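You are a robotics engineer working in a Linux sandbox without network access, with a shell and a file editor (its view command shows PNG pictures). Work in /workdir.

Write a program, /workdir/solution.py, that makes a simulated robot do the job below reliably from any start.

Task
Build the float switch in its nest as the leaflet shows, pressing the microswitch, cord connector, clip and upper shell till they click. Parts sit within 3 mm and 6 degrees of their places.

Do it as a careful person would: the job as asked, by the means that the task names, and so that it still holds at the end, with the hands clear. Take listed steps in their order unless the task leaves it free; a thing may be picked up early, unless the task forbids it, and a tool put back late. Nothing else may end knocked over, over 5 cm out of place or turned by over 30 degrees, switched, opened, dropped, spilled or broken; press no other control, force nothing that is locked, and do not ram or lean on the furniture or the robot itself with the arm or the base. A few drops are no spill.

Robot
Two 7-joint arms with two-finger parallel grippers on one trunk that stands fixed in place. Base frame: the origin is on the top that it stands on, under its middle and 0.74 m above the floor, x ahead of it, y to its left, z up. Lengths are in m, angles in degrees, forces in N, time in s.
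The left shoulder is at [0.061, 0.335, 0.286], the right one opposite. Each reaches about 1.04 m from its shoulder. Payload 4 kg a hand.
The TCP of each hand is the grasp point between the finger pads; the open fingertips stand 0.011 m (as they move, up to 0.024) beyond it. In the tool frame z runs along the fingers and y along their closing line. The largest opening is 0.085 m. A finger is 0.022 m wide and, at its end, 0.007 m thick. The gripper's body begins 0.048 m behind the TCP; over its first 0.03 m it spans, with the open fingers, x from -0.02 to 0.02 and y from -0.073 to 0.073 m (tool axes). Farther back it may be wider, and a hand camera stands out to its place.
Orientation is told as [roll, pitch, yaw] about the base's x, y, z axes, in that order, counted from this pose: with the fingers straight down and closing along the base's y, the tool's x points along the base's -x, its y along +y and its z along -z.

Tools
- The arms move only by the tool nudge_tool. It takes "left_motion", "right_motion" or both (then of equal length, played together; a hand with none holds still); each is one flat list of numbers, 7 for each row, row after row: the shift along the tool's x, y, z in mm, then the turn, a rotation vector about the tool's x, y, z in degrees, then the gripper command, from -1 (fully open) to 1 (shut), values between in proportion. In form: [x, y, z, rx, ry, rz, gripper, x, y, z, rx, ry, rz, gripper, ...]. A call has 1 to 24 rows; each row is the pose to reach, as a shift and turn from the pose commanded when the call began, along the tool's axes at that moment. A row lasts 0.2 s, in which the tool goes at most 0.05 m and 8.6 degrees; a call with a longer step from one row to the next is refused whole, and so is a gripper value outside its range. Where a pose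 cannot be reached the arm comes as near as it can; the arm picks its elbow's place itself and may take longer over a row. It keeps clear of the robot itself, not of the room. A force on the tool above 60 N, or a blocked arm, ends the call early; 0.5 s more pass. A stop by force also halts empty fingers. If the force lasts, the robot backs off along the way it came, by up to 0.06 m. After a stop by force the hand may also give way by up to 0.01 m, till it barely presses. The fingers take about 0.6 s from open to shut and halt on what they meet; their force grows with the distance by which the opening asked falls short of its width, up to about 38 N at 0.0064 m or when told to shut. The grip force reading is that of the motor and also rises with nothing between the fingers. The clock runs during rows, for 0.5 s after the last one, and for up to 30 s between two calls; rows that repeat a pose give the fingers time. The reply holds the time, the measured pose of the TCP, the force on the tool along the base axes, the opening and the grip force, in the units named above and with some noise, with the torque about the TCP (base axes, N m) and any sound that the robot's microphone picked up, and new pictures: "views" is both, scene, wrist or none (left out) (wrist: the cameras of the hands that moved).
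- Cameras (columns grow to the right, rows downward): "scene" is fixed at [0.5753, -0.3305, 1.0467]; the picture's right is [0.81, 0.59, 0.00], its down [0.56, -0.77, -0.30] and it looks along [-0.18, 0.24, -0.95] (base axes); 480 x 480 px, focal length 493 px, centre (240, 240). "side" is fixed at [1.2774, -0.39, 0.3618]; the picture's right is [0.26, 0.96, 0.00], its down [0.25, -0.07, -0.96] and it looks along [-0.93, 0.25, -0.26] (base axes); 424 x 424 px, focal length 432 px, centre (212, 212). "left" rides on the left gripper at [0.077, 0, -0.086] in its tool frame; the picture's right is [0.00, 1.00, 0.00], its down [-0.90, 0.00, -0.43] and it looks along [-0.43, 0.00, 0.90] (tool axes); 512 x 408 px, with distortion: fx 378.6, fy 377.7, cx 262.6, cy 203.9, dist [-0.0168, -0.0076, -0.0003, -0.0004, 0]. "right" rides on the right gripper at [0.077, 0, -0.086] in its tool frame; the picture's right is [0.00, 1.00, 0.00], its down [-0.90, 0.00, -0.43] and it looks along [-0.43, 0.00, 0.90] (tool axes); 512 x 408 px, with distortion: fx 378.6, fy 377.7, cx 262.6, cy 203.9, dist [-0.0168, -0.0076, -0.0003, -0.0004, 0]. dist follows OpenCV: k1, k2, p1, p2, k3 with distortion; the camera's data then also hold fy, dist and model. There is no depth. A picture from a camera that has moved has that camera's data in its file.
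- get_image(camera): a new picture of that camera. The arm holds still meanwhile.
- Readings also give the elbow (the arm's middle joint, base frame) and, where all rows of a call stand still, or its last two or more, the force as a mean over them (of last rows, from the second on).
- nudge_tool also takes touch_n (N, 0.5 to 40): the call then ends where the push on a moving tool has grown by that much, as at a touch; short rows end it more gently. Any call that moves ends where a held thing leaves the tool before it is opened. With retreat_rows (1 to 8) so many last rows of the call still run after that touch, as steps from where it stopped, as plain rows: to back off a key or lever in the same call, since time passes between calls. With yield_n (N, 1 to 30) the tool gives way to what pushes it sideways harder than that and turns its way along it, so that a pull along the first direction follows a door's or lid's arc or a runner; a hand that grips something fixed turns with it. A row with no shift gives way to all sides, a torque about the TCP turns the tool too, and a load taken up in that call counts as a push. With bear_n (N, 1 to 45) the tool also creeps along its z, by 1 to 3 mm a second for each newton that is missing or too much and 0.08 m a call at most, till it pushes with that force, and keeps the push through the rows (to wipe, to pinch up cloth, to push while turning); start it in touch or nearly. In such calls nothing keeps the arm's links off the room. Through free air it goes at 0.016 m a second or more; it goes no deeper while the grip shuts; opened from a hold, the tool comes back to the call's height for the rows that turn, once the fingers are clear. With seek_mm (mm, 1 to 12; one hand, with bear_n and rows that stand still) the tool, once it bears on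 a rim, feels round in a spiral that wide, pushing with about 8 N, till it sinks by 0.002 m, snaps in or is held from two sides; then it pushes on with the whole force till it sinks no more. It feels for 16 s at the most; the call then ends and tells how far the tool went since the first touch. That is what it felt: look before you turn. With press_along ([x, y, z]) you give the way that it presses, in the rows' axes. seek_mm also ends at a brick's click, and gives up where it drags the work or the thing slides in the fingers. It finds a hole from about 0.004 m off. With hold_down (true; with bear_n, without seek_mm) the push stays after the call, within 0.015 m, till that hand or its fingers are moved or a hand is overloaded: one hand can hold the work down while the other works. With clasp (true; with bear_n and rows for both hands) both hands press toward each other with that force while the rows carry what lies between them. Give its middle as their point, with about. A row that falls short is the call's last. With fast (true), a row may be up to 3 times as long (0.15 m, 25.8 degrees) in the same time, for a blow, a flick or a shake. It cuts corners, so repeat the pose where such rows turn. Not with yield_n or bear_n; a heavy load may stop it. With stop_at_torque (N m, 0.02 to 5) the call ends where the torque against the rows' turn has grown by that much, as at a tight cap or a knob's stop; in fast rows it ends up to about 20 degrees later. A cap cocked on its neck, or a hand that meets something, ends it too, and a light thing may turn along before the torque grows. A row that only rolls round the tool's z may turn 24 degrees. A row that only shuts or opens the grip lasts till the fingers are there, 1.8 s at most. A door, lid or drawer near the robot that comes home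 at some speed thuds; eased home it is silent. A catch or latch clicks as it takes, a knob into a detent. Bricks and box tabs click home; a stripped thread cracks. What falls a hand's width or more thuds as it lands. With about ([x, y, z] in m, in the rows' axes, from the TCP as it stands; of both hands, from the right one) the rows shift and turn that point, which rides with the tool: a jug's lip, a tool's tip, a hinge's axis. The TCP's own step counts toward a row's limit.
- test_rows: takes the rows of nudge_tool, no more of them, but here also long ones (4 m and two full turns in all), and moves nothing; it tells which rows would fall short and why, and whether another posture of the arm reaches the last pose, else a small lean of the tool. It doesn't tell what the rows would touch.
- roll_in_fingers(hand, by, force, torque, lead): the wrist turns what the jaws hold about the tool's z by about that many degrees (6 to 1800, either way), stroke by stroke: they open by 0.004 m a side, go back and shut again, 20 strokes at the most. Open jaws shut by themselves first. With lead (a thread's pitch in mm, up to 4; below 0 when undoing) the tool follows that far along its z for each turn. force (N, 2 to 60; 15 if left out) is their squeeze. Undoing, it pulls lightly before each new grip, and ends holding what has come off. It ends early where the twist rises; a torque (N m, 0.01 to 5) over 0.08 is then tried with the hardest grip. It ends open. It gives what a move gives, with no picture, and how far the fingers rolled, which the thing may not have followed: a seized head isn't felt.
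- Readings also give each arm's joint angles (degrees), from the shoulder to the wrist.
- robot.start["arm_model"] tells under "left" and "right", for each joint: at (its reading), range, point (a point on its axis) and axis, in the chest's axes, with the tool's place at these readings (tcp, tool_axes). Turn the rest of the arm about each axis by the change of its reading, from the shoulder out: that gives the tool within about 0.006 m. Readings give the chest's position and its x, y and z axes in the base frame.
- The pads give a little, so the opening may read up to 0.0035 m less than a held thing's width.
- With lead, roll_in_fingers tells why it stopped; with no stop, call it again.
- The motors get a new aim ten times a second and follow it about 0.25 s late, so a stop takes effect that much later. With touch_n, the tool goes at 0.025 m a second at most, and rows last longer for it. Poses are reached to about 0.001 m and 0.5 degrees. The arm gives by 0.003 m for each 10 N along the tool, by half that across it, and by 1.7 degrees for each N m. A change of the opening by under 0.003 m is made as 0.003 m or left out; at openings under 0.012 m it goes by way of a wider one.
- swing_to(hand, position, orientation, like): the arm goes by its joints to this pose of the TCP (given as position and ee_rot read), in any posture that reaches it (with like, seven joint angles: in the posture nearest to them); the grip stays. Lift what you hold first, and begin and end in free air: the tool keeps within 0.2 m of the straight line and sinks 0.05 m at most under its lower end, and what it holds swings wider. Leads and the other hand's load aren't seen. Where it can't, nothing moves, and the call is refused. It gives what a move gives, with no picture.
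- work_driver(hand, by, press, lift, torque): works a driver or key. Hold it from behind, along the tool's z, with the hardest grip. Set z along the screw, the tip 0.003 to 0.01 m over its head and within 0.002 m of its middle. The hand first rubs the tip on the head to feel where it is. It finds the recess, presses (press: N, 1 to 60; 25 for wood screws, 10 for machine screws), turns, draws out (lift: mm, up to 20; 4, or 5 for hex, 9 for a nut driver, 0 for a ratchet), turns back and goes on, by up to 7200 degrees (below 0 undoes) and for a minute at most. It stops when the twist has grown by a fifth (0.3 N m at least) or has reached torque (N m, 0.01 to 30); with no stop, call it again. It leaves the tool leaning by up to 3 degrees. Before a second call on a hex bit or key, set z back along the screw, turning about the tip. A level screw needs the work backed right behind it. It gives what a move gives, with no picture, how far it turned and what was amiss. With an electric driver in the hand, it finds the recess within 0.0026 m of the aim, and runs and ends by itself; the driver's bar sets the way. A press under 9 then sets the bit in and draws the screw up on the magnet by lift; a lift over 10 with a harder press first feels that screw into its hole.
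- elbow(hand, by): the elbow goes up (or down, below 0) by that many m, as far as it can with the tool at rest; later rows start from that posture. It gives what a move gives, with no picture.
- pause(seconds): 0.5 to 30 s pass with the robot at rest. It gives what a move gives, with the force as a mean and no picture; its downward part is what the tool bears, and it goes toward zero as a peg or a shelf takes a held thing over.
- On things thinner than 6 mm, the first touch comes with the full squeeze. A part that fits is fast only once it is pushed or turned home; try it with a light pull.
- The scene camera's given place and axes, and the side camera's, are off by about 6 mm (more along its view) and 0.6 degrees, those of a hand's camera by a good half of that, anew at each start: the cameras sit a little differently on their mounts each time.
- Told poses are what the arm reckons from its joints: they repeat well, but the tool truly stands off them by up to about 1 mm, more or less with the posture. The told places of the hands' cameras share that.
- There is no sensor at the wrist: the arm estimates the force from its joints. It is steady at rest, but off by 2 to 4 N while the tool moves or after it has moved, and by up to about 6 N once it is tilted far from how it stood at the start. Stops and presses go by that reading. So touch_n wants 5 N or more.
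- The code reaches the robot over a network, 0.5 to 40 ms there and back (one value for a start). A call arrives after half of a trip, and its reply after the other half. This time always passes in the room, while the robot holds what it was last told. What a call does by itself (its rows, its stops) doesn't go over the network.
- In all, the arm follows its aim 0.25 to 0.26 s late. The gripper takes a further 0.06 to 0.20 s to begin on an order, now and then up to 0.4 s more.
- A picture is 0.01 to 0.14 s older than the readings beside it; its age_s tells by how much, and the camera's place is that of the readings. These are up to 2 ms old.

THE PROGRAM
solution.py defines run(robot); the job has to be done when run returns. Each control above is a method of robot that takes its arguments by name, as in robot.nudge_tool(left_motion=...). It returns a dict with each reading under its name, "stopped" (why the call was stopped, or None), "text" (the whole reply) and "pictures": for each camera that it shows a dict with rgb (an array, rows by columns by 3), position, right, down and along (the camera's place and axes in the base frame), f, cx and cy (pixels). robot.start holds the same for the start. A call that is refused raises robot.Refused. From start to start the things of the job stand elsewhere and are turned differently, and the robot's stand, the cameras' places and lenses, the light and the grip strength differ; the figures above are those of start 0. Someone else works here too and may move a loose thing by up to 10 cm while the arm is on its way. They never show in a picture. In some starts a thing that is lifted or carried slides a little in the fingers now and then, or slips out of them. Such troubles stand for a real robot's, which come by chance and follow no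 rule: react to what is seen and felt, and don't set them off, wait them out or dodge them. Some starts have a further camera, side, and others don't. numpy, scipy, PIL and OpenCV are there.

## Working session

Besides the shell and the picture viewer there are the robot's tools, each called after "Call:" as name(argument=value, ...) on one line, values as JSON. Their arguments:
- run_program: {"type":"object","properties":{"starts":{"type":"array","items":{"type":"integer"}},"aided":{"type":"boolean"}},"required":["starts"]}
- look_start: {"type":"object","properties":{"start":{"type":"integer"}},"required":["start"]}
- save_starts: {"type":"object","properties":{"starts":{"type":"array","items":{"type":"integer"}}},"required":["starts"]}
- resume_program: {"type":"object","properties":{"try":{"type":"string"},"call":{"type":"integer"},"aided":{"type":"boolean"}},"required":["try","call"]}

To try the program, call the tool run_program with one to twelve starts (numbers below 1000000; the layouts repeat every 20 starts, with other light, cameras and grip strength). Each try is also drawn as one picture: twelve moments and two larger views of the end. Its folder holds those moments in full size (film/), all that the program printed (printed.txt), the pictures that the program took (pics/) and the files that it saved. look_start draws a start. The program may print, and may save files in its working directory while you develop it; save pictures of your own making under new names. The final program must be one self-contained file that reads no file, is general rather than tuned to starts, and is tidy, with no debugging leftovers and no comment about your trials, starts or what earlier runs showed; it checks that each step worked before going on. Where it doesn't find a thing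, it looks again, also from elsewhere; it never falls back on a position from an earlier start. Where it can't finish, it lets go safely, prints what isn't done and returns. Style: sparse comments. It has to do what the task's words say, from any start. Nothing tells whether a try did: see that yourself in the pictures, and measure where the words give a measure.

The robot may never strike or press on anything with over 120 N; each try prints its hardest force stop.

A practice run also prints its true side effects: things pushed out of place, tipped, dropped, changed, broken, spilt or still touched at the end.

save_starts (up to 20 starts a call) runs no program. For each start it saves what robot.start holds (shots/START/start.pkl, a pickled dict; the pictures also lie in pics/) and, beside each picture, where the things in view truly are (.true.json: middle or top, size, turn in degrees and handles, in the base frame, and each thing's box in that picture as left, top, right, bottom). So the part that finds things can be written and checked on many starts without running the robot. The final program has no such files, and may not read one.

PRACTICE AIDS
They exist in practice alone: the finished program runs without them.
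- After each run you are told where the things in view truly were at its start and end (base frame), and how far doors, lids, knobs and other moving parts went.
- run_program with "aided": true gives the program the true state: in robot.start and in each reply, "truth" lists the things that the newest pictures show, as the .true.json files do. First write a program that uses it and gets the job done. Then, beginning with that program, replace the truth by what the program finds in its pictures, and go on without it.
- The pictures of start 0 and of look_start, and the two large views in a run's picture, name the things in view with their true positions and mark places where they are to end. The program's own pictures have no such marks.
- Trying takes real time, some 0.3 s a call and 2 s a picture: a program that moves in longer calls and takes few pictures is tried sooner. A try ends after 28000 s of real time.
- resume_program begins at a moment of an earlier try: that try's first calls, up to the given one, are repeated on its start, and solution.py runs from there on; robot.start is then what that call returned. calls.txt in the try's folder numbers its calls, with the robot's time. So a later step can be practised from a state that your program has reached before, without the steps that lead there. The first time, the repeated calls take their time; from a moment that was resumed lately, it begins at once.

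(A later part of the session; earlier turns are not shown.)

```bash
cd /workdir; cat src/60_build.py
```

```text
# ---------------------------------------------------------------- handling

# The fingers come down a stand's z and close along its y. Lie is how the part is to be set down; None means fitted.
Grip = collections.namedtuple('Grip', 'pose stand width top height limit tilt lie')
Grasp = collections.namedtuple('Grasp', 'cost arm posture rest grip hold opening')
TILTS = sorted(itertools.product(range(-32, 33, 8), range(-18, 19, 6)), key=lambda t: abs(t[0]) + 2.5 * abs(t[1]))
SEATED = 0.0035
WIDEST = 0.07
STEPS = 16


class Load:
    """A part in the fingers, with its pose in the tool."""

    def __init__(self, part, grip, pose):
        self.part, self.width, self.lie, self.pose, self.skew = part, grip.width, grip.lie, pose, np.eye(4)
        self.pads, self.picked = shift(z=tip_reach(grip.width) - 0.004), grip.pose
        self.slides, self.landings = [], 0

    def measure(self, view, guesses, others=()):
        """The pose as a picture alone has it, and the share of the edges found."""
        sigma = (2, 0.3, 2, 0.3, 0.1 if self.part.round else 5, 0.7)
        pads = view.tool @ self.pads
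        T, share = best_of(fit([view], self.part.model, view.tool @ T, sigma, pads, others) for T in guesses)
        return inv(view.tool) @ T, share

    def follow(self, view, others):
        """Measures it again, with the skew of the first such measurement taken out; tells whether it has slid."""
        model, was = self.part.model, self.skew @ self.pose
        _, kept = fit([view], model, view.tool @ was, (0.1,) * 6, others=others, spreads=(1, 1))
        swung = [view.tool @ self.pads @ turn(y=a) @ inv(self.pads) @ was
                 for a in ([0] if self.part.round else range(-32, 33, 4))]
        hits = ranked(matches(view, model, swung, 0.008, others, level=False))
        sunk = [shift(z=z * MM) @ inv(slide) @ was for slide in [np.eye(4), *self.slides[-1:]] for z in range(-1, 4)]
        now, share = self.measure(view, sunk + [inv(view.tool) @ T for _, T in hits[:3]], others)
        moved = np.percentile(np.abs(np.r_[0, Edges(view, model, view.tool @ was, 0).moved(view.tool @ now)]), 90)
        note('in hand', pose_text(inv(was) @ now), 'kept', kept, 'free', share, 'px', moved, view.arm.width)  # dbg
        slid = share > max(kept / (0.87 if self.slides else 0.75), 0.3) and moved > 1.2
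        if slid:
            note('SLID', pose_text(inv(was) @ now), 'kept', kept, 'free', share, 'px', moved, truth_text(view.arm.cell, self.part))  # dbg
            self.pose = inv(self.skew) @ now
            self.slides.append(now @ inv(was))
        return slid


def stand_in(part, across, up):
    """A frame under a part's middle with y and z along two directions in it, and the part's width and height there."""
    R = frame(np.array([np.cross(across, up), across, up]).T)
    pts = apply(inv(R), part.model.vertices)
    low, high = pts.min(0), pts.max(0)
    return R @ shift(*(low + high)[:2] / 2, low[2]), *(high - low)[1:]


def grips(part, pose):
    """Groups of grips on a part, the best group first."""
    poses = [pose @ turn(z=spin) for spin in (part.turns if part.round else [0])]
    usual, sky = (shift(part.grip_x), part.width, part.model.high[2]), pose[2, :3]
    if on_bench(pose):
        yield [Grip(T, *usual, part.grip_z, part.grip_limit, (0, 0), None) for T in poses]
    if lean(pose) < 45:
        for tilt in TILTS:
            yield [Grip(T, *usual, 0.004, part.grip_limit, tilt, np.eye(4)) for T in poses]
        ways = [] if part.round else [(axis, UP) for axis in np.eye(3)[:2]]
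    else:
        axis = np.cross(sky, UP) if lean(pose) < 150 else np.cross(sky, [0, 1, 0] if part.radius < 0.035 else [1, 0, 0])
        ways = [(unit(axis), sky), (np.cross(unit(axis), sky), sky)]
        stand, width, top = stand_in(part, *ways[0])
        for by in (lean(pose) if lean(pose) < 100 else lean(pose) - 90) - np.array([0, 12, 24]):
            yield [Grip(pose, stand, width, top, 0.001, top / 2, (tilt, 0), inv(stand @ turn(y=by)))
                   for tilt in range(0, 61, 6) if abs(by - tilt) <= 60 and width < WIDEST]
    for tilt in TILTS:
        stands = [stand_in(part, *way) for way in ways]
        yield [Grip(pose, stand, width, top, 0.001, top - 0.003, tilt, inv(stand))
               for stand, width, top in stands if width < WIDEST]


class Builder:
    """Takes up the parts and fits them, one after the other."""

    def __init__(self, robot):
        self.cell, self.shunned = Cell(robot), []

    def holds(self, grip, relief):
        """The tool's poses in a grip's stand that keep the hand off everything else, with an opening and a cost."""
        reach, stand = tip_reach(grip.width), grip.pose @ grip.stand
        for flip in (0, 180):
            # From over its narrow end, a shell hides the nest from the camera.
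            blind = flip and grip.width > 0.05
            tip = turn(x=grip.tilt[1], y=grip.tilt[0]) @ turn(z=flip) @ DOWN
            for spare, along in ((0.016, 0), (0.008, 0), (0.008, -0.004), (0.008, 0.004)):
                hold = shift(along, 0, grip.height) @ tip @ shift(z=-reach)
                hand = np.vstack([finger_points(grip.width), finger_points(grip.width + spare), HAND_POINTS])
                hold = shift(z=max(0, 0.001 - relief.room(apply(stand @ hold, hand)))) @ hold
                pads = apply(hold, [(x, s * grip.width / 2, reach) for s in SIDES for x in (-0.006, 0.006)])
                if pads[:, 2].reshape(2, 2).min(1).max() <= grip.limit:
                    yield hold, grip.width + spare, 0.5 * (spare < 0.016) + 0.5 * (along != 0) + 3 * blind
                    break

    def grasps(self, part, group, relief):
        cell = self.cell
        for grip in group:
            for (hold, opening, cost), arm in itertools.product(self.holds(grip, relief), cell.arms):
                q, strain, rest = cell.reach(arm, self.column(grip.pose @ grip.stand @ hold), opening)
                if q is None:
                    continue
                cost += strain + np.abs(q - arm.joints).max() / 200
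                if grip.lie is None:
                    ends = self.deliveries(arm, part, inv(grip.stand @ hold), q)
                    cost += min((end[0] for end in ends), default=math.inf)
                else:
                    set_down = grip.lie @ grip.stand @ hold
                    tips, hand = (apply(set_down, pts)[:, 2].min() for pts in (finger_points(grip.width), HAND_POINTS))
                    cost += math.inf if hand < tips + 0.004 else abs(lean(set_down @ DOWN) - lean(hold @ DOWN)) / 30
                if cost < math.inf:
                    yield Grasp(cost, arm, q, rest, grip, hold, opening)

    def deliveries(self, arm, part, held, start):
        """Ways to bring a held part over its place: cost, posture, the other arm's rest, its pose in the tool."""
        for held in (held, held @ turn(z=180))[:len(part.turns)]:
            q, cost, rest = self.cell.reach(arm, self.column(self.cell.home(part) @ inv(held)), part.width + 0.01)
            if q is not None:
                yield cost + np.abs(q - start).max() / 200, q, rest, held

    def column(self, T):
        """A pose of the tool with the one above it from which it is approached."""
        return [shift(z=max(self.cell.headroom() + 0.035 - T[2, 3], 0.03)) @ T, T]

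    def choose_grasp(self, part):
        """The best grasp; after each miss, the next best."""
        relief = self.cell.relief(part)
        grasps = (grasp for group in grips(part, part.pose)
                  for grasp in sorted(self.grasps(part, group, relief), key=lambda grasp: grasp.cost))
        options = list(itertools.islice(grasps, part.misses + 1))
        if not options:
            part.lose(part.spot)
            raise Trouble(f'no hand can get at the {part.name}')
        return options[-1]

    def pick(self, part):
        """Lifts a part from where it was found; gives the arm."""
        cell = self.cell
        _, arm, posture, rest, grip, hold, opening = self.choose_grasp(part)
        note('grasp', grip.tilt, grip.lie is None, arm.side, 'width', grip.width, 'lie', None if grip.lie is None else lean(grip.lie))  # dbg
        part.pose = grip.pose
        cell.bring(arm, posture, rest)
        arm.open(opening)
        cell.track(arm.look(), part, 0.006)
        above = grip.top + 0.006 - apply(hold, finger_points(opening))[:, 2].min()
        arm.approach(part.pose @ grip.stand @ shift(z=above) @ hold)
        cell.track(arm.look(), part, 0.003)
        free = arm.play([part.pose @ grip.stand @ hold], 0.002, touch_n=7)
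        if free:
            arm.open(0)
        if not free or abs(arm.width - grip.width) > (0.0035 if grip.lie is None else 0.0075):
            arm.open(opening)
            part.lose(part.spot)
            part.misses += 1
            raise Trouble(f'the fingers did not close on the {part.name}')
        view = arm.look()
        middle = grip.stand @ shift(z=grip.top / 2)
        centred = inv(view.tool) @ part.pose @ middle
        centred[1, 3] = 0
        sigma = (1, 0.5, 0.2, 0.5 + abs(grip.tilt[1]) / 2, 0.5, 0.1 if part.round else 3)
        T, _ = fit([view], part.model, view.tool @ centred @ inv(middle), sigma, view.tool @ centred, cell.covers())
        load = arm.load = Load(part, grip._replace(width=arm.width), inv(view.tool) @ T)
        load.skew = load.measure(view, [load.pose], cell.covers())[0] @ inv(load.pose)
        note('gripped', pose_text(T), _, 'width', arm.width, 'in hand', pose_text(grip.stand @ hold @ load.pose))  # dbg
        part.pose, part.spot, part.loose = None, None, part.press is not None
        arm.rise_clear()
        part.astray, part.misses = False, part.misses * (grip.lie is None)
        self.watch(arm)
        return arm

    def watch(self, arm):
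        """Looks whether a part that is to be fitted has slid in the fingers."""
        if arm.load.lie is None:
            arm.load.follow(arm.look(), self.cell.covers())

    def free_places(self, part, relief):
        """Spots of clear bench round the nest."""
        cell = self.cell
        for chart in cell.charts:
            odd, seen = chart.band(chart.odd, 0, part.radius + 0.02)
            for spot in chart.pts[::12, ::12][((odd[..., 0] < 0.01) & (seen > 0.98))[::12, ::12]] * [1, 1, 0]:
                around = level(np.vstack([circle(*spot[:2], r) for r in np.linspace(0.01, part.radius + 0.025, 5)]), 0)
                if (np.linalg.norm(spot - cell.nest[:3, 3]) < 0.3 and not relief.under(around).any()
                        and all(np.linalg.norm(spot - bad) > 0.06 for bad in self.shunned)):
                    yield spot

    def resting_place(self, arm):
        """A pose on the bench from which the held part can be taken well, and the way there."""
        cell, load, part = self.cell, arm.load, arm.load.part
        relief = cell.relief(part)
        lies = [part.model.resting(T) for T in (np.eye(4) if load.lie is None else load.lie, load.picked)]
        spots = sorted(self.free_places(part, relief),
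                       key=lambda p: np.linalg.norm(p - arm.pose[:3, 3]) + np.linalg.norm(p - cell.nest[:3, 3]) / 2)
        for lie, limit, spot, yaw in itertools.product(lies, (1.5, 4, math.inf), spots[:120], (0, 180, 90, 270)):
            pose = shift(*spot) @ turn(z=heading(cell.nest) + yaw) @ lie
            q, cost, rest = cell.reach(arm, self.column(pose @ inv(load.pose)), load.width + 0.01)
            if cost < limit and relief.room(apply(pose @ inv(load.pose), HAND_POINTS)) > 0:
                grasps = self.grasps(part, next(grips(part, pose)), relief)
                if limit > 4 or any(grasp.cost + cost < limit + 1 for grasp in grasps):
                    return pose, q, rest
        raise Trouble(f'no room for the {part.name}')

    def set_down(self, arm):
        """Puts the held part on the bench."""
        cell, load, part = self.cell, arm.load, arm.load.part
        pose, q, rest = self.resting_place(arm)
        note('set down at', pose_text(pose))  # dbg
        spot = apply(pose, part.model.middle) * [1, 1, 0]
        cell.bring(arm, q, rest)
        self.watch(arm)
        self.shunned.append(spot)
        load.landings += 1
        tips = max(0, -apply(pose @ inv(load.pose), finger_points(load.width))[:, 2].min())
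        arm.approach(shift(z=tips + 0.012) @ pose @ inv(load.pose))
        self.watch(arm)
        arm.feel(*(shift(z=z) @ pose @ inv(load.pose) for z in (tips + 0.006, -0.002)))
        early = (arm.pose @ load.pose - pose)[2, 3] > tips + 0.005
        if early and load.landings < 2:
            raise Trouble(f'something lies under the {part.name}')
        self.shunned.pop()
        arm.open(load.width + 0.012)
        part.spot, part.top, part.astray = spot, pose[:3, 2], early or load.lie is not None

    def proud(self, part, pose):
        """How far the highest corner of a part's foot stands above its place."""
        (x0, y0, _), (x1, y1, _) = part.model.low, part.model.high
        return apply(pose, level(oblong(x0, x1, y0, y1) * 0.9, 0))[:, 2].max() - self.cell.home(part)[2, 3]

    def insert(self, arm):
        """Lowers the held part into its place and lets go of it there."""
        cell, load, part = self.cell, arm.load, arm.load.part
        options = list(self.deliveries(arm, part, load.pose, arm.joints))
        if not options:
            raise Trouble(f'the {part.name} is held the wrong way for the nest')
        _, q, rest, load.pose = min(options, key=lambda option: option[0])
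        cell.bring(arm, q, rest)
        above = cell.top() + 0.003 - cell.home(part)[2, 3]
        depth = 0.0075 if part.round else -0.002 if part.press is None else -0.0005
        for dx, dy in ((0, 0), (0, 0), (0.7, 0), (-0.7, 0), (0, 0.7), (0, -0.7), (1.4, 0), (-1.4, 0)):
            for look in range(4):
                view = arm.look()
                slid = load.follow(view, cell.covers())
                cell.update(view)
                goal = cell.home(part) @ shift(dx * MM, dy * MM)
                note('hover error', pose_text(inv(goal) @ view.tool @ load.pose))  # dbg
                arm.approach(goal @ shift(part.entry, 0, above) @ inv(load.pose))
                if look and not slid:
                    break
            way, clicks = [(part.entry, 0.005), (0, 0.0025)] * bool(part.entry) + [(0, depth)], cell.clicks
            arm.feel(*(goal @ shift(x, 0, z) @ inv(load.pose) for x, z in way))
            self.watch(arm)
            proud = self.proud(part, arm.pose @ load.pose)
            note('down', pose_text(inv(goal) @ arm.pose @ load.pose), arm.read('contact_force'), 'proud', proud / MM)  # dbg
            part.loose &= cell.clicks == clicks
            if proud < SEATED + max(depth, 0) or cell.clicks > clicks:
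                break
            arm.rise(above - proud + 0.005)
        else:
            part.misses += 1
            raise Trouble(f'the {part.name} does not go in')
        arm.open(load.width + 0.007)
        part.pose = cell.home(part)
        cell.built.append(part)
        arm.rise(0.035)
        self.inspect(arm.look(), part)

    def sits(self, view, part):
        cell = self.cell
        cell.update(view)
        T, share = fit([view], part.model, part.pose, (1.5, 1.5, 1.5, 2, 2, 2), others=cell.covers(part))
        note('built', part.name, pose_text(inv(cell.home(part)) @ T), share, truth_text(cell, part))  # dbg
        return (share > (0.3 if part.round else 0.42) and cell.in_place(part, T)
                and not backward(view, part, T, share, cell.covers(part)))

    def look_into(self, part, after=None):
        return self.cell.look_at(part.pose[:3, 3], self.cell.top() + 0.04, after)

    def inspect(self, view, part):
        """Checks that a part sits in its place, if need be from a second side."""
        if not self.sits(view, part) and not self.sits(self.look_into(part, after=view), part):
            self.cell.built.remove(part)
            part.lose(part.pose[:3, 3])
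            raise Trouble(f'the {part.name} does not sit in its place')

    def press(self, arm, part):
        """Pushes a part down with the shut fingertips, harder and harder, till it clicks."""
        cell, clicks = self.cell, self.cell.clicks
        arm.open(0)
        tool = upright(arm.pose @ DOWN) @ DOWN
        tool[:3, 3] = apply(part.pose, part.press) + tip_reach(0) * UP
        # The arm gives outward under load. The slant cancels that and keeps the loose parts from being jerked about.
        way = -UP - 0.35 * unit(np.r_[tool[:2, 3] - arm.chain.foot, 0]) - 0.1 * cell.nest[:3, 0]
        arm.approach(shift(*-0.007 * way) @ tool)
        idle = arm.read('contact_force')[2]
        with contextlib.suppress(Trouble):
            arm.feel(shift(*0.004 * way) @ tool)
            note('press touch', pose_text(inv(tool) @ arm.pose), arm.read('contact_force'))  # dbg
            for depth in np.arange(0.01, 0.05, 0.003):
                if cell.clicks > clicks or arm.read('contact_force')[2] - idle > 50:
                    break
                arm.play([shift(*depth * way) @ tool], 0.003)
                note('push', depth, arm.read('contact_force'), pose_text(inv(tool) @ arm.pose))  # dbg
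        part.loose = cell.clicks == clicks
        arm.play([shift(*-0.004 * way) @ tool], 0.005)
        arm.rise(0.03)
        arm.open(0.06)
        if part.loose:
            self.take_out(arm, part)

    def take_out(self, arm, part):
        """Puts a part that does not click back on the bench; one that could be upside down is taken to be so."""
        self.inspect(arm.look(), part)
        self.cell.built.remove(part)
        part.spot, part.astray = part.pose[:3, 3] * [1, 1, 0], True
        if part.flip is not None:
            part.pose = part.pose @ part.flip
        note('TROUBLE no click', part.name)  # dbg
        self.set_down(self.pick(part))

    def clear_away(self, arm):
        """Sets down a part that has been in the nest, and checks the loose part that it may have moved there."""
        self.set_down(arm)
        for part in self.cell.built[-1:]:
            if part.press is None:
                self.inspect(self.look_into(part), part)

    def step(self, part):
        """Takes a part one step toward being fitted, from whatever state things are in."""
        cell = self.cell
        holder = next((arm for arm in cell.arms if arm.load), None)
        if holder:
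            self.clear_away(holder)
        elif part in cell.built:
            view = self.look_into(part)
            self.inspect(view, part)
            self.press(view.arm, part)
        else:
            cell.find(part)
            if cell.in_place(part, part.pose):
                part.pose, part.astray = cell.home(part), False
                cell.built.append(part)
                return
            in_nest = np.linalg.norm(part.spot - cell.nest[:3, 3]) < 0.06
            arm = self.pick(part)
            if arm.load.lie is None:
                self.insert(arm)
                if part.loose:
                    self.press(arm, part)
            elif in_nest:
                self.clear_away(arm)
            else:
                self.set_down(arm)

    def undone(self):
        return [part for part in self.cell.parts if part.loose or part not in self.cell.built]

    def attempt(self, action, *arguments):
        try:
            action(*arguments)
            return True
        except (Trouble, ValueError, self.cell.robot.Refused) as trouble:
            note('TROUBLE', repr(trouble), self.cell.last['time'], len(self.cell.robot.log))  # dbg
            print(f'Trouble: {trouble}')
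            return False

    def let_go(self, arm):
        """Lowers what the hand holds till it touches, and opens."""
        arm.feel(shift(z=0.01 - arm.pose[2, 3]) @ arm.aim)
        arm.open(arm.load.width + 0.012)

    def withdraw(self):
        for arm in self.cell.arms:
            if arm.load and not self.attempt(self.set_down, arm) and arm.load:
                self.attempt(self.let_go, arm)
        for arm in sorted(self.cell.arms, key=lambda arm: arm.pose[2, 3]):
            self.attempt(arm.park)

    def build(self):
        if self.attempt(self.cell.survey) or self.attempt(self.cell.survey):
            while self.undone() and (part := self.undone()[0]).steps < STEPS:
                note('=====', part.name, self.cell.last['time'], len(self.cell.robot.log))  # dbg
                part.steps += 1
                self.attempt(self.step, part)

    def run(self):
        try:
            self.build()
        finally:
            self.withdraw()
        if self.undone():
            print('Not done:', ', '.join(part.name for part in self.undone()))
        else:
            print('The float switch is built.')
            note('ALL DONE')  # dbg


def run(robot):
    Builder(robot).run()
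```

```bash
cd /workdir; cat tools/replay.py; cat src/50_cell.py; grep -n "ball cage" -A4 runs/037_start65/notes.txt | head -80
```

```text
# replays a run's log through the run's own solution.py, offline; hook(ns) may patch it
import sys,pickle,glob,os,time
class Diverged(Exception): pass
def replay(run,hook=None,src=None):
    d=glob.glob('/workdir/runs/%s*'%run)[0]
    start,log=pickle.load(open(d+'/log.pkl','rb'))
    ns={}; code=src or open(d+'/solution.py').read()
    exec(compile(code,'sol','exec'),ns)
    ns['note']=lambda *a:None; ns['trace']=lambda *a:None
    ns.setdefault('pose_text',lambda T:''); ns.setdefault('truth_text',lambda *a:''); ns.setdefault('truth_world',lambda *a:''); ns['VERBOSE']=False
    class R:
        class Refused(Exception): pass
        def __init__(s): s.start=start; s.log=[]
        def __getattr__(s,k):
            def f(**a):
                if len(s.log)>=len(log) or log[len(s.log)][0]!=k: raise Diverged(len(s.log))
                s.log.append(log[len(s.log)]); return s.log[-1][2]
            return f
    if hook: hook(ns)
    r=R()
    try: ns['Builder'](r).run()
    except Diverged as e: print('diverged at',e,'of',len(log))
    return ns
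# ---------------------------------------------------------------- the bench and what is on it

NEST = Model(nest_solids())
BOLTS = Model([loft([level(circle(x, y, 5, 6), z) for z in (7, 12)]) for x in (-71, 81) for y in (-41, 41)])
SEAT = shift(z=0.008)
SHEET = Model([box(-215, 215, -3, 300, -1, 0)])
SHEET_SLOPE = 63.2
AHEAD = shift(0.35, -0.15)
LOOKOUTS = ((0, 0), (0.22, 0.08), (-0.22, 0.08), (0.2, -0.2), (-0.2, -0.2), (0, 0.1), (0, -0.15))


def on_bench(pose):
    return lean(pose) < 1.5 and pose[2, 3] < 0.003


class Relief:
    """How high some triangles stand over each millimetre of the bench, with a margin round them."""
    CORNER, SIZE = np.array([-0.5, -1.0]), 1700

    def __init__(self, faces):
        heights, tops = np.zeros((self.SIZE, self.SIZE), np.float32), faces[..., 2].max(1)
        for k in np.argsort(tops):
            cv2.fillConvexPoly(heights, self.cells(faces[k]), float(tops[k]))
        self.heights = cv2.dilate(heights, cv2.getStructuringElement(cv2.MORPH_ELLIPSE, (5, 5)))

    def cells(self, pts):
        return np.clip(np.round((pts[:, :2] - self.CORNER) / MM), 0, self.SIZE - 1).astype(np.int32)

    def under(self, pts):
        column, row = self.cells(pts).T
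        return self.heights[row, column]

    def room(self, pts):
        """The least height of some points over it."""
        return (pts[:, 2] - self.under(pts)).min()


class Cell:
    """The robot, and where the nest, the leaflet and the parts were last seen."""

    def __init__(self, robot):
        self.robot, self.last, self.clicks = robot, robot.start, 0
        self.arms = [Arm(self, 'right'), Arm(self, 'left')]
        self.parts, self.built = leaflet_parts(), []
        self.nest = self.surveyed = self.leaflet = self.scene_fix = self.charts = None

    def call(self, name, **arguments):
        self.last = getattr(self.robot, name)(**arguments)
        trace(self, name, arguments)  # dbg
        self.clicks += sum(line.count('snap') + line.count('click')
                           for line in self.last['text'].splitlines() if line.startswith('heard'))
        return self.last

    def room_gap(self, spheres):
        """Least distance of spheres from the leaflet and the wall behind it."""
        z, radius = spheres[:, 2], spheres[:, 3]
        if self.leaflet is None:
            return (z - radius - 0.24).min()
        across, depth, _ = apply(inv(self.leaflet), spheres[:, :3]).T
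        slope = math.radians(SHEET_SLOPE)
        sheet = np.max([z * math.cos(slope) - depth * math.sin(slope), z - 0.27, np.abs(across) - 0.22], axis=0)
        back = self.nest[:2, 1] * np.sign(self.nest[:2, 1] @ self.leaflet[:2, 1])
        wall = max(self.leaflet[:2, 3] @ back + 0.2, *(arm.chain.foot @ back + 0.11 for arm in self.arms))
        return (np.minimum(sheet, wall - spheres[:, :2] @ back) - radius).min()

    def relief(self, leave):
        """The nest and all parts but one."""
        faces = [NEST.faces(self.nest), BOLTS.faces(self.nest)]
        for part in self.parts:
            if part is not leave and part.pose is not None:
                faces.append(part.model.faces(part.pose))
            elif part is not leave and part.spot is not None:
                drum = loft([level(circle(0, 0, 0.7 * part.radius / MM), z) for z in (0, part.model.high[2] / MM)])
                faces.append(Model([drum]).faces(shift(*part.spot)))
        return Relief(np.vstack(faces))

    def top(self):
        """The height of what is built."""
        return max([NEST.high[2]] + [part.pose[2, 3] + part.model.high[2] for part in self.built])

    def headroom(self):
        """The height at which the fingers and their load pass over everything."""
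        return max(self.top(), 0.029) + 0.025 + 0.025 * any(part.astray for part in self.parts)

    def body(self, viewer=None):
        """Spheres over the robot, but for the arm that holds the camera."""
        spheres = [MAST]
        for arm in self.arms:
            spheres += arm.chain.spheres(arm.joints, arm.width)[:1 if arm is viewer else 3]
        return np.vstack(spheres)

    def covers(self, leave=None):
        """The faces of the nest and of what is built in it."""
        return [NEST.faces(self.nest)] + [part.model.faces(part.pose) for part in self.built if part is not leave]

    def chart(self, view):
        fixed = [] if self.leaflet is None else [SHEET.faces(self.leaflet @ turn(x=SHEET_SLOPE)), *self.covers()]
        return Chart(view, self.body(view.arm) if view.body is None else view.body, fixed)

    def reach(self, arm, poses, opening):
        """A posture for the first of some poses, its cost, and where the other arm is to rest."""
        other = arm.other
        rests = ([other.joints] if other.pose[2, 3] > 0.5 else []) + other.rests()
        for k, rest in enumerate(rests):
            if other.clearance(rest, others=arm.rests()[0]) > 0.01:
                q, cost = arm.posture(poses, opening, others=rest)
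                if q is not None:
                    return q, cost + 0.3 * k, rest
                if cost is None:
                    break
        return None, math.inf, None

    def bring(self, arm, q, rest):
        if np.abs(arm.other.joints - rest)[:6].max() > 2:
            if arm.other.clearance(rest) < 0.01:
                arm.park()
            arm.other.go(rest)
        arm.go(q)
        if not arm.calibrated:
            arm.calibrate()

    def look_at(self, spot, height=0.07, after=None):
        """A picture of a place by the hand that gets there most easily; after a view, from another side."""
        options = []
        for arm in [after.arm] if after else self.arms:
            out = unit(np.r_[spot[:2] - arm.chain.foot, 0])
            for extra, back, tilt in ((0, 0, 0), (0, 0.04, 8), (0.03, 0.07, 20), (0.06, -0.06, -15), (0.08, 0.12, 32)):
                tip = shift(*spot * [1, 1, 0] - back * out + (height + extra) * UP)
                lean_out = twist(np.r_[0, 0, 0, math.radians(tilt) * np.cross(out, UP)])
                found = []
                for yaw in heading(arm.pose @ DOWN) + (np.arange(90, 271, 45) if after else np.arange(0, 360, 45)):
                    T = tip @ lean_out @ turn(z=yaw) @ DOWN @ shift(0.4 * (height - 0.07), 0, -0.02)
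                    q, cost, rest = self.reach(arm, [T], 0.07)
                    if q is not None:
                        travel = np.abs(q - arm.joints).max() / 90 + 0.5 * (arm.other.pose[2, 3] < 0.5)
                        found.append((cost + travel + abs(tilt) / 4, arm, q, rest))
                options += found
                if found:
                    break
        if not options:
            raise Trouble('no hand camera can get there')
        _, arm, q, rest = min(options, key=lambda option: option[0])
        self.bring(arm, q, rest)
        if arm.width < 0.02:
            arm.open(0.06)
        return arm.look()

    def overviews(self):
        """Pictures of the bench: the scene camera's, then a hand camera's from high over one place after another."""
        for arm in self.arms:
            arm.park()
        view = View(self.robot.get_image(camera='scene')['pictures']['scene'])
        view.told, view.body = self.scene_fix @ view.told, self.body()
        yield view
        for x, y in LOOKOUTS:
            try:
                view = self.look_at(apply(AHEAD if self.nest is None else self.nest, (x, y, 0)), 0.3)
            except Trouble:
                continue
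            view.body = self.body(view.arm)
            yield view

    def survey(self):
        """Finds the nest, the leaflet and the parts."""
        for arm in self.arms:
            if arm.pose[2, 3] < 0.35:
                arm.rise(0.36 - arm.pose[2, 3], pace=0.03)
        self.nest = self.leaflet = None
        self.scene_fix, views, charts = np.eye(4), [], []
        for view in self.overviews():
            views.append(view)
            charts.append(self.chart(view))
            if self.nest is None:
                rough, score = charts[-1].nest()
                note('nest', pose_text(rough), score)  # dbg
                if score < 0.62:
                    continue
                self.nest, by_scene = rough, view.arm is None
            leaflet, score, source = best_of((*chart.leaflet(self.nest), chart) for chart in charts)
            note('leaflet', pose_text(leaflet), score)  # dbg
            if score > 0.7 - 0.05 * len(views):
                self.leaflet = leaflet
                if self.measure_nest():
                    break
                self.nest = self.leaflet = None
        else:
            raise Trouble('the nest and the leaflet are not to be seen')
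        if by_scene:
            self.scene_fix = shift(*(self.nest - rough)[:2, 3])
            views[0].told = self.scene_fix @ views[0].told
        if source is charts[0]:
            self.leaflet = self.scene_fix @ self.leaflet
        self.charts = [self.chart(view) for view in views]
        for part in self.parts:
            spots = sorted((spot for chart in self.charts for spot in chart.spots(part)), key=lambda spot: spot[0])
            part.spot = next((spot for misfit, spot in spots if misfit < 2), None)
            note('spot', part.name, part.spot, [round(m, 1) for m, _ in spots[:3]])  # dbg

    def measure_nest(self):
        """Takes a close look at the nest; tells whether it is there."""
        view, found = self.look_at(self.nest[:3, 3], 0.1), []
        for way in (0, 180):
            T = search(view, NEST, [self.nest @ turn(z=way + a) for a in range(-6, 7, 2)], 0.03)
            found.append(refine(view, NEST, T, 0.015, (4, 4, 1, 0.1, 0.1, 2), yaws=range(-4, 5, 2)))
        self.nest, share = best_of(found)
        self.surveyed = self.nest
        note('nest', pose_text(self.nest), share, [round(s, 2) for _, s in found])  # dbg
        return share > 0.45

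    def home(self, part):
        """Where a part belongs, going by the built part that it sits in."""
        shell, cage, home = self.parts[0], self.parts[3], self.nest @ SEAT @ part.place
        base = cage if part.name in ('striker', 'steel ball', 'clip') else shell
        return home if part is base else upright(base.pose @ inv(base.place) @ part.place, home[2, 3])

    def in_place(self, part, pose):
        """Whether a pose is a part's place, or just above it."""
        off = min((inv(self.home(part)) @ pose @ turn(z=a) for a in part.turns), key=lambda T: abs(heading(T)))
        square = part.round or np.linalg.norm(rotvec(off)) < 4.5
        return square and np.linalg.norm(off[:2, 3]) < 0.0024 and -0.002 < off[2, 3] < 0.0035

    def update(self, view):
        """Measures the nest again, and the shell and the cage, which have some play."""
        load = view.arm.load
        hand = [load.part.model.faces(view.tool @ load.pose)] if load else []
        sigma, others = (1.5, 1.5, 0.7, 0.05, 0.05, 0.5), self.covers()[1:] + hand
        near = fit([view], NEST, self.nest, sigma, others=others)
        afresh = refine(view, NEST, self.surveyed, 0.006, sigma, others, yaws=(-1, 0, 1))
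        nest, share = afresh if afresh[1] > near[1] + 0.03 else near
        text = 'nest moved %s %.2f' % (pose_text(inv(self.nest) @ nest), share)  # dbg
        moved = upright(nest, nest[2, 3]) @ inv(self.nest) if share > 0.45 else np.eye(4)
        self.nest = moved @ self.nest
        for part in self.built:
            part.pose = moved @ part.pose
        for k, part in enumerate(self.built):
            if part.name in ('lower shell', 'ball cage'):
                T, share = fit([view], part.model, part.pose, (0.7, 0.7, 0.1, 0.05, 0.05, 0.7),
                               others=self.covers(part) + hand, spreads=(2, 1.5, 1, 0.8))
                text += ' / %s %s %.2f' % (part.name, pose_text(inv(self.home(part)) @ T), share)  # dbg
                if share > 0.42:
                    moved = upright(T, part.pose[2, 3]) @ inv(part.pose)
                    for later in self.built[k:]:
                        later.pose = moved @ later.pose
        note(text)  # dbg

    def track(self, view, part, reach):
        """Measures a part again that should be where it was."""
        T, share = refine(view, part.model, part.pose, reach, FLAT if on_bench(part.pose) else (2, 2, 0.7, 1, 1, 3))
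        note('track', pose_text(T), share)  # dbg
        if share < 0.7 * part.least or backward(view, part, T, share):
            part.astray |= part.misses > 0
            part.misses += 1
            raise Trouble(f'the {part.name} is not as it was seen')
        part.pose = frame(part.pose[:3, :3], T[:3, 3]) if part.round else T

    def recognise(self, view, chart, part, spot):
        """The pose of a part that stands on the bench within 2 cm of a spot, or None."""
        yaws = [0] if part.round else range(0, 360 // len(part.turns), 8)
        found = []
        for _, T in ranked(matches(view, part.model, [shift(*spot[:2]) @ turn(z=yaw) for yaw in yaws], 0.02)):
            if len(found) < 4 and all(abs(wrap(heading(T) - heading(tried))) > 20 for tried, _ in found):
                found.append(refine(view, part.model, T, 0.006, FLAT, yaws=(0, -4, 4)))
        T, share = best_of(found + [refine(view, part.model, best_of(found)[0] @ part.half_turn, 0.003, FLAT)])
        misfit = chart.mismatch(part, apply(T, part.model.middle))
        note('recognise', part.name, share, pose_text(T), 'colour', misfit)  # dbg
        if share < part.least or misfit > (25 if share > 0.65 else 9):
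            return None
        return shift(*T[:3, 3]) if part.round else T

    def places(self, part):
        """Where to look for a part: where it was, then wherever a fresh overview shows something like it."""
        if part.spot is not None:
            yield part.spot
        for limit in (2.5, 6):
            for view in self.overviews():
                yield from [spot for misfit, spot in self.chart(view).spots(part)[:3] if misfit < limit]
            part.astray = True
            yield self.nest[:3, 3]

    def find(self, part):
        """Measures where a part lies, and the parts that stand close by."""
        part.pose = None
        for spot in self.places(part):
            view = self.look_at(spot, 0.1 if part.astray else 0.07)
            chart = self.chart(view)
            if part.astray:
                poses = [self.recognise_astray(view, part)]
            else:
                poses = (self.recognise(view, chart, part, s) for s in [s for _, s in chart.spots(part)[:2]] + [spot])
            part.pose = next((T for T in poses if T is not None), None)
            if part.pose is not None:
                part.spot = apply(part.pose, part.model.middle) * [1, 1, 0]
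                for other in self.parts:
                    if other is not part and other not in self.built:
                        self.notice(view, chart, other, part)
                return
        part.steps += 3
        raise Trouble(f'the {part.name} is nowhere to be seen')

    def notice(self, view, chart, other, part):
        for misfit, spot in chart.spots(other)[:1]:
            if misfit < 3 and part.radius < np.linalg.norm(spot - part.spot) < part.radius + other.radius + 0.04:
                T = self.recognise(view, chart, other, spot)
                if T is not None and np.linalg.norm(T[:3, 3] - part.spot) > part.radius:
                    other.pose, other.spot = T, T[:3, 3]

    def guesses(self, view, chart, part, relief):
        """Ways in which a part may lie on the bench or the nest, going by one picture; the likeliest first."""
        over_nest = apply(self.nest, [(x * MM, y * MM, 0) for x in range(-75, 90, 40) for y in (-40, 0, 40)])
        over_nest[:, 2] = 0.7 * relief.under(over_nest)
        spots = [spot for _, spot in chart.spots(part)[:3]] + list(over_nest[view.inside(view.project(over_nest), 20)])
        hits = [hit for spot in spots
                for hit in matches(view, part.model, [shift(*spot) @ T for T in part.lies()], 0.025)]
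        note('guesses', part.name, [round(s, 2) for s, _ in ranked(hits)[:8]])  # dbg
        return part.distinct(ranked(hit for hit in hits if hit[0] > 1.5), 16, 25)

    def judge(self, views, bench, part, T, trust):
        """A pose with its score and with the share of its edges that two views show, each times the trust in it."""
        middle = apply(T, part.model.middle)
        score, share = agreement(views, part.model, T, self.covers())
        misfit = part.mismatch(surface_colour(views[0], part.model, T, self.covers()) - bench)
        if any(np.linalg.norm((middle - other.spot)[:2]) < other.radius + 0.004
               for other in self.parts if other is not part and other.spot is not None):
            trust *= 0.7
        note('   judge', 'score', score, 'share', share, 'colour', misfit, trust, (middle / MM).round(1), 'yaw', heading(T), 'lean', lean(T)) if VERBOSE else 0  # dbg
        trust *= misfit < 25 and apply(T, part.model.vertices)[:, 2].min() > -0.004
        return T, score * trust, share * trust

    def recognise_astray(self, view, part):
        """The pose of a part that may lie anyhow, from a picture and a second one from another side; or None."""
        chart, model, relief = self.chart(view), part.model, self.relief(part)
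        known = [(NEST, self.nest)] + [(other.model, other.pose) for other in self.built]
        sifted = [sift(view, part, chart.bench, known)]
        guesses = self.guesses(sifted[0], chart, part, relief)
        if not guesses:
            return None
        views, found = [view, self.look_at(apply(guesses[0], model.middle), 0.1, after=view)], [(None, 0, 0)]
        for T in guesses:
            ray = apply(T, model.middle) - view.pose[:3, 3]
            T = shift(*-ray * apply(T, model.vertices)[:, 2].min() / ray[2]) @ T
            if not relief.under(apply(T, [model.middle]))[0]:
                T, _ = refine(view, model, T, 0.003, FLAT, self.covers(), yaws=(0, -4, 4))
                T, _ = fit(views, model, T, FLAT, shift(*T[:3, 3]), self.covers())
                found.append(self.judge(views, chart.bench, part, T, 1.0))
        sifted.append(sift(views[1], part, chart.bench, known))
        tried = []
        for middle in (apply(T, model.middle) for T in guesses):
            if best_of(found)[2] < 0.5 and len(tried) < 2 and all(np.linalg.norm(middle - p) > 0.02 for p in tried):
                tried.append(middle)
                for T in tumble(sifted, part, middle):
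                    T, _ = fit(views, model, T, (2, 2, 2) + (0.01 if part.round else 5,) * 3,
                               shift(*apply(T, model.middle)), self.covers())
                    propped = relief.under(apply(T, model.vertices)).any()
                    found.append(self.judge(views, chart.bench, part, T, 0.9 if propped else 0.7))
        T, _, share = best_of(found)
        note('astray', part.name, 'score', _, 'share', share, *([] if T is None else [(apply(T, model.middle) / MM).round(1), 'yaw', heading(T), 'lean', lean(T)]), truth_world(part))  # dbg
        if share < 0.9 * part.least:
            return None
        if part.flip is None:
            return shift(*T[:3, 3]) if part.round else T
        note('print', [print_shows(v, S) for S in (T, T @ part.flip) for v in views])  # dbg
        return max((T, T @ part.flip),
                   key=lambda S: 0.02 * S[:3, 2] @ part.top + part.printed * sum(print_shows(v, S) for v in views))

11:spot ball cage [ 0.4059 -0.3555  0.    ] [0.1, 2.7, 3.9]
12-spot striker [ 0.1253 -0.216   0.    ] [0.6]
13-spot steel ball None [2.3, 3.3, 3.4]
14-spot clip [ 0.3643 -0.1518  0.    ] [0.2]
15-spot upper shell [ 0.3011 -0.5353  0.    ] [0.6, 15.9, 15.9]
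--
84:===== ball cage 155.7 112
85:recognise ball cage 0.712 (406.6 -356.9 -0.1 | 0.0 -0.0 54.3) colour 0.637
86-grasp (0, 0) False right width 0.027 lie 0.0
87-track (406.4 -357.0 -0.1 | 0.0 -0.0 54.4) 0.733
88-track (406.1 -357.1 -0.4 | 0.0 -0.0 54.3) 0.679
89-gripped (406.2 -356.8 -0.6 | -0.0 -0.0 54.5) 0.641 width 0.027 in hand (0.3 0.0 -0.0 | 0.2 0.1 -0.0)
--
91:===== ball cage 192.3 127
92:guesses ball cage [7.48, 6.37, 5.43, 5.41, 5.27, 5.13, 5.08, 5.04]
93:astray ball cage score 18.692 share 0.665 [ 446.5 -275.6    7.8] yaw -45.195 lean 0.012 
94-astray took 4.702 views 129 131
95-grasp (0, 0) False right width 0.027 lie 0.0
96-track (447.0 -276.1 -0.1 | -0.0 -0.0 -45.2) 0.674
97-track (446.6 -275.9 -0.5 | -0.0 -0.0 -45.2) 0.671
--
100:===== ball cage 229.3 145
101:guesses ball cage [7.53, 7.02, 6.2, 5.96, 5.94, 5.54, 5.43, 5.39]
102:astray ball cage score 17.785 share 0.654 [ 422.2 -252.1    7.2] yaw -45.062 lean 0.009 
103-astray took 6.549 views 147 149
104-grasp (0, 0) True left width 0.027 lie None
105-track (421.8 -250.6 -0.3 | 0.0 0.0 -45.1) 0.741
106-track (421.7 -250.9 0.1 | 0.0 0.0 -45.1) 0.698
--
118:nest moved (-0.2 0.1 -0.1 | 0.0 -0.0 -0.0) 0.92 / lower shell (-0.3 -0.0 0.1 | 0.0 0.0 0.1) 0.83 / ball cage (0.3 -0.1 0.0 | 0.0 0.0 0.0) 0.76
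119:built ball cage (0.6 -0.0 0.6 | 0.1 0.3 0.0) 0.782 
120-===== striker 274.8 171
121-recognise striker 0.843 (127.9 -213.8 -0.0 | 0.0 -0.0 89.8) colour 2.25
122-grasp (0, 0) True left width 0.018 lie None
123-track (127.9 -214.1 -0.0 | 0.0 -0.0 89.0) 0.839
--
128:nest moved (-0.0 0.1 0.1 | 0.0 0.0 0.0) 0.90 / lower shell (-0.3 -0.0 0.0 | -0.0 0.0 0.1) 0.74 / ball cage (0.3 -0.0 0.0 | 0.0 -0.0 -0.1) 0.70
129-hover error (-0.1 -0.4 35.9 | -0.2 -0.0 0.0)
130-in hand (0.2 -0.1 0.5 | -0.0 1.8 -0.1) kept 0.643 free 0.766 px 0.973 0.018
131:nest moved (0.1 0.1 0.1 | 0.0 0.0 0.0) 0.89 / lower shell (-0.3 0.0 0.0 | -0.0 0.0 -0.1) 0.75 / ball cage (0.2 -0.1 0.0 | 0.0 0.0 -0.1) 0.68
132-hover error (-1.6 0.0 18.2 | -0.2 -0.0 0.2)
133-in hand (-0.6 -0.0 -0.1 | -0.0 2.9 -0.1) kept 0.589 free 0.763 px 1.272 0.018
134-down (0.2 0.1 0.0 | -0.2 0.0 0.2) [0.4 0.1 3.1] proud 0.061
135:nest moved (-0.2 -0.1 -0.3 | 0.0 0.0 -0.0) 0.90 / lower shell (-0.3 -0.1 0.0 | -0.0 0.0 0.1) 0.70 / ball cage (0.2 -0.2 0.0 | 0.0 0.0 -0.1) 0.80
136-built striker (0.3 -0.1 0.3 | -0.3 0.4 -0.6) 0.772 
137-===== steel ball 311.4 195
138-recognise steel ball 0.536 (228.1 -368.1 -0.0 | -0.0 0.0 5.5) colour 1.459
139-grasp (0, 0) True left width 0.019 lie None
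--
145:nest moved (0.0 -0.1 0.1 | 0.0 0.0 -0.0) 0.93 / lower shell (-0.2 -0.1 0.0 | 0.0 0.0 0.1) 0.82 / ball cage (0.3 -0.1 0.0 | 0.0 0.0 -0.2) 0.78
146-hover error (-0.5 0.4 48.4 | 0.2 -0.2 0.1)
147-in hand (0.2 -0.0 0.2 | -0.0 0.0 0.0) kept 0.449 free 0.453 px 0.228 0.019
148:nest moved (0.2 0.1 0.2 | 0.0 0.0 0.0) 0.93 / lower shell (-0.2 -0.1 0.1 | -0.0 0.0 0.1) 0.81 / ball cage (0.4 -0.2 0.0 | 0.0 -0.0 -0.1) 0.81
149-hover error (-0.4 0.1 22.6 | 0.2 -0.2 0.1)
150-in hand (0.1 -0.0 0.0 | -0.0 0.0 0.0) kept 0.464 free 0.473 px 0.334 0.019
151-down (-0.1 -0.1 7.6 | 0.2 -0.2 0.0) [ 0.  -0.3  1.2] proud 7.636
152:nest moved (-0.2 -0.2 -0.2 | 0.0 -0.0 -0.0) 0.96 / lower shell (-0.3 -0.1 0.1 | -0.0 0.0 0.1) 0.81 / ball cage (0.4 -0.1 0.0 | 0.0 0.0 -0.0) 0.84
153-built steel ball (0.1 0.2 0.5 | -0.8 -0.3 0.2) 0.689 
154-===== clip 344.0 219
155-recognise clip 0.768 (365.5 -153.7 0.2 | -0.0 0.0 -72.2) colour 0.026
156-grasp (0, 0) True left width 0.033 lie None
--
162:nest moved (-0.1 0.3 0.2 | 0.0 0.0 -0.0) 0.91 / lower shell (-0.2 -0.0 0.0 | -0.0 0.0 0.1) 0.77 / ball cage (0.3 -0.2 0.0 | -0.0 -0.0 -0.0) 0.76
163-hover error (-0.4 -0.3 40.7 | 0.2 0.1 -0.3)
164-in hand (-0.1 -0.0 -0.1 | -0.0 0.1 0.0) kept 0.728 free 0.731 px 0.079 0.033
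165:nest moved (0.2 -0.3 0.0 | 0.0 0.0 0.0) 0.94 / lower shell (-0.2 -0.0 0.0 | 0.0 -0.0 0.0) 0.76 / ball cage (0.3 -0.2 0.0 | 0.0 -0.0 -0.0) 0.56
166-hover error (-0.2 0.3 12.9 | 0.2 0.1 0.2)
167-in hand (0.0 -0.0 -0.1 | -0.0 -0.1 0.0) kept 0.741 free 0.741 px 0.181 0.033
168-down (0.8 -0.4 1.2 | 0.0 -0.0 0.2) [ 0.  -1.1  2.4] proud 1.181
169:nest moved (-0.2 0.2 -0.2 | 0.0 0.0 0.0) 0.93 / lower shell (-0.1 -0.0 0.0 | 0.0 0.0 0.1) 0.69 / ball cage (0.4 -0.2 -0.0 | 0.0 0.0 -0.0) 0.27
170-built clip (0.8 -0.2 1.5 | -0.1 -0.4 0.2) 0.839 
171-press touch (-0.3 -0.1 0.1 | -0.1 0.3 0.0) [-1.1 -0.8  5.4]
172-push 0.01 [ 0.  -1.8 12.4] (-0.9 -0.3 0.3 | -0.3 0.7 -0.0)
173-push 0.013 [ 0.5 -1.7 15.9] (-1.3 -0.6 0.7 | -0.3 0.9 0.0)
--
193:nest moved (0.3 -0.0 0.3 | 0.0 -0.0 -0.1) 0.72 / lower shell (-0.6 -0.1 0.0 | 0.0 -0.0 -0.0) 0.68 / ball cage (-0.1 -0.2 -0.0 | 0.0 -0.0 -0.0) 0.61
194-hover error (-0.1 0.6 56.6 | -0.0 0.0 0.1)
195-in hand (-0.1 0.1 0.2 | -0.0 -0.5 0.2) kept 0.819 free 0.868 px 0.641 0.057
196:nest moved (-0.1 -0.1 0.2 | 0.0 -0.0 0.0) 0.78 / lower shell (-0.7 -0.2 0.0 | 0.0 0.0 -0.1) 0.69 / ball cage (0.1 -0.2 0.0 | -0.0 0.0 -0.0) 0.07
197-hover error (0.9 0.3 25.5 | -0.0 0.1 0.2)
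```

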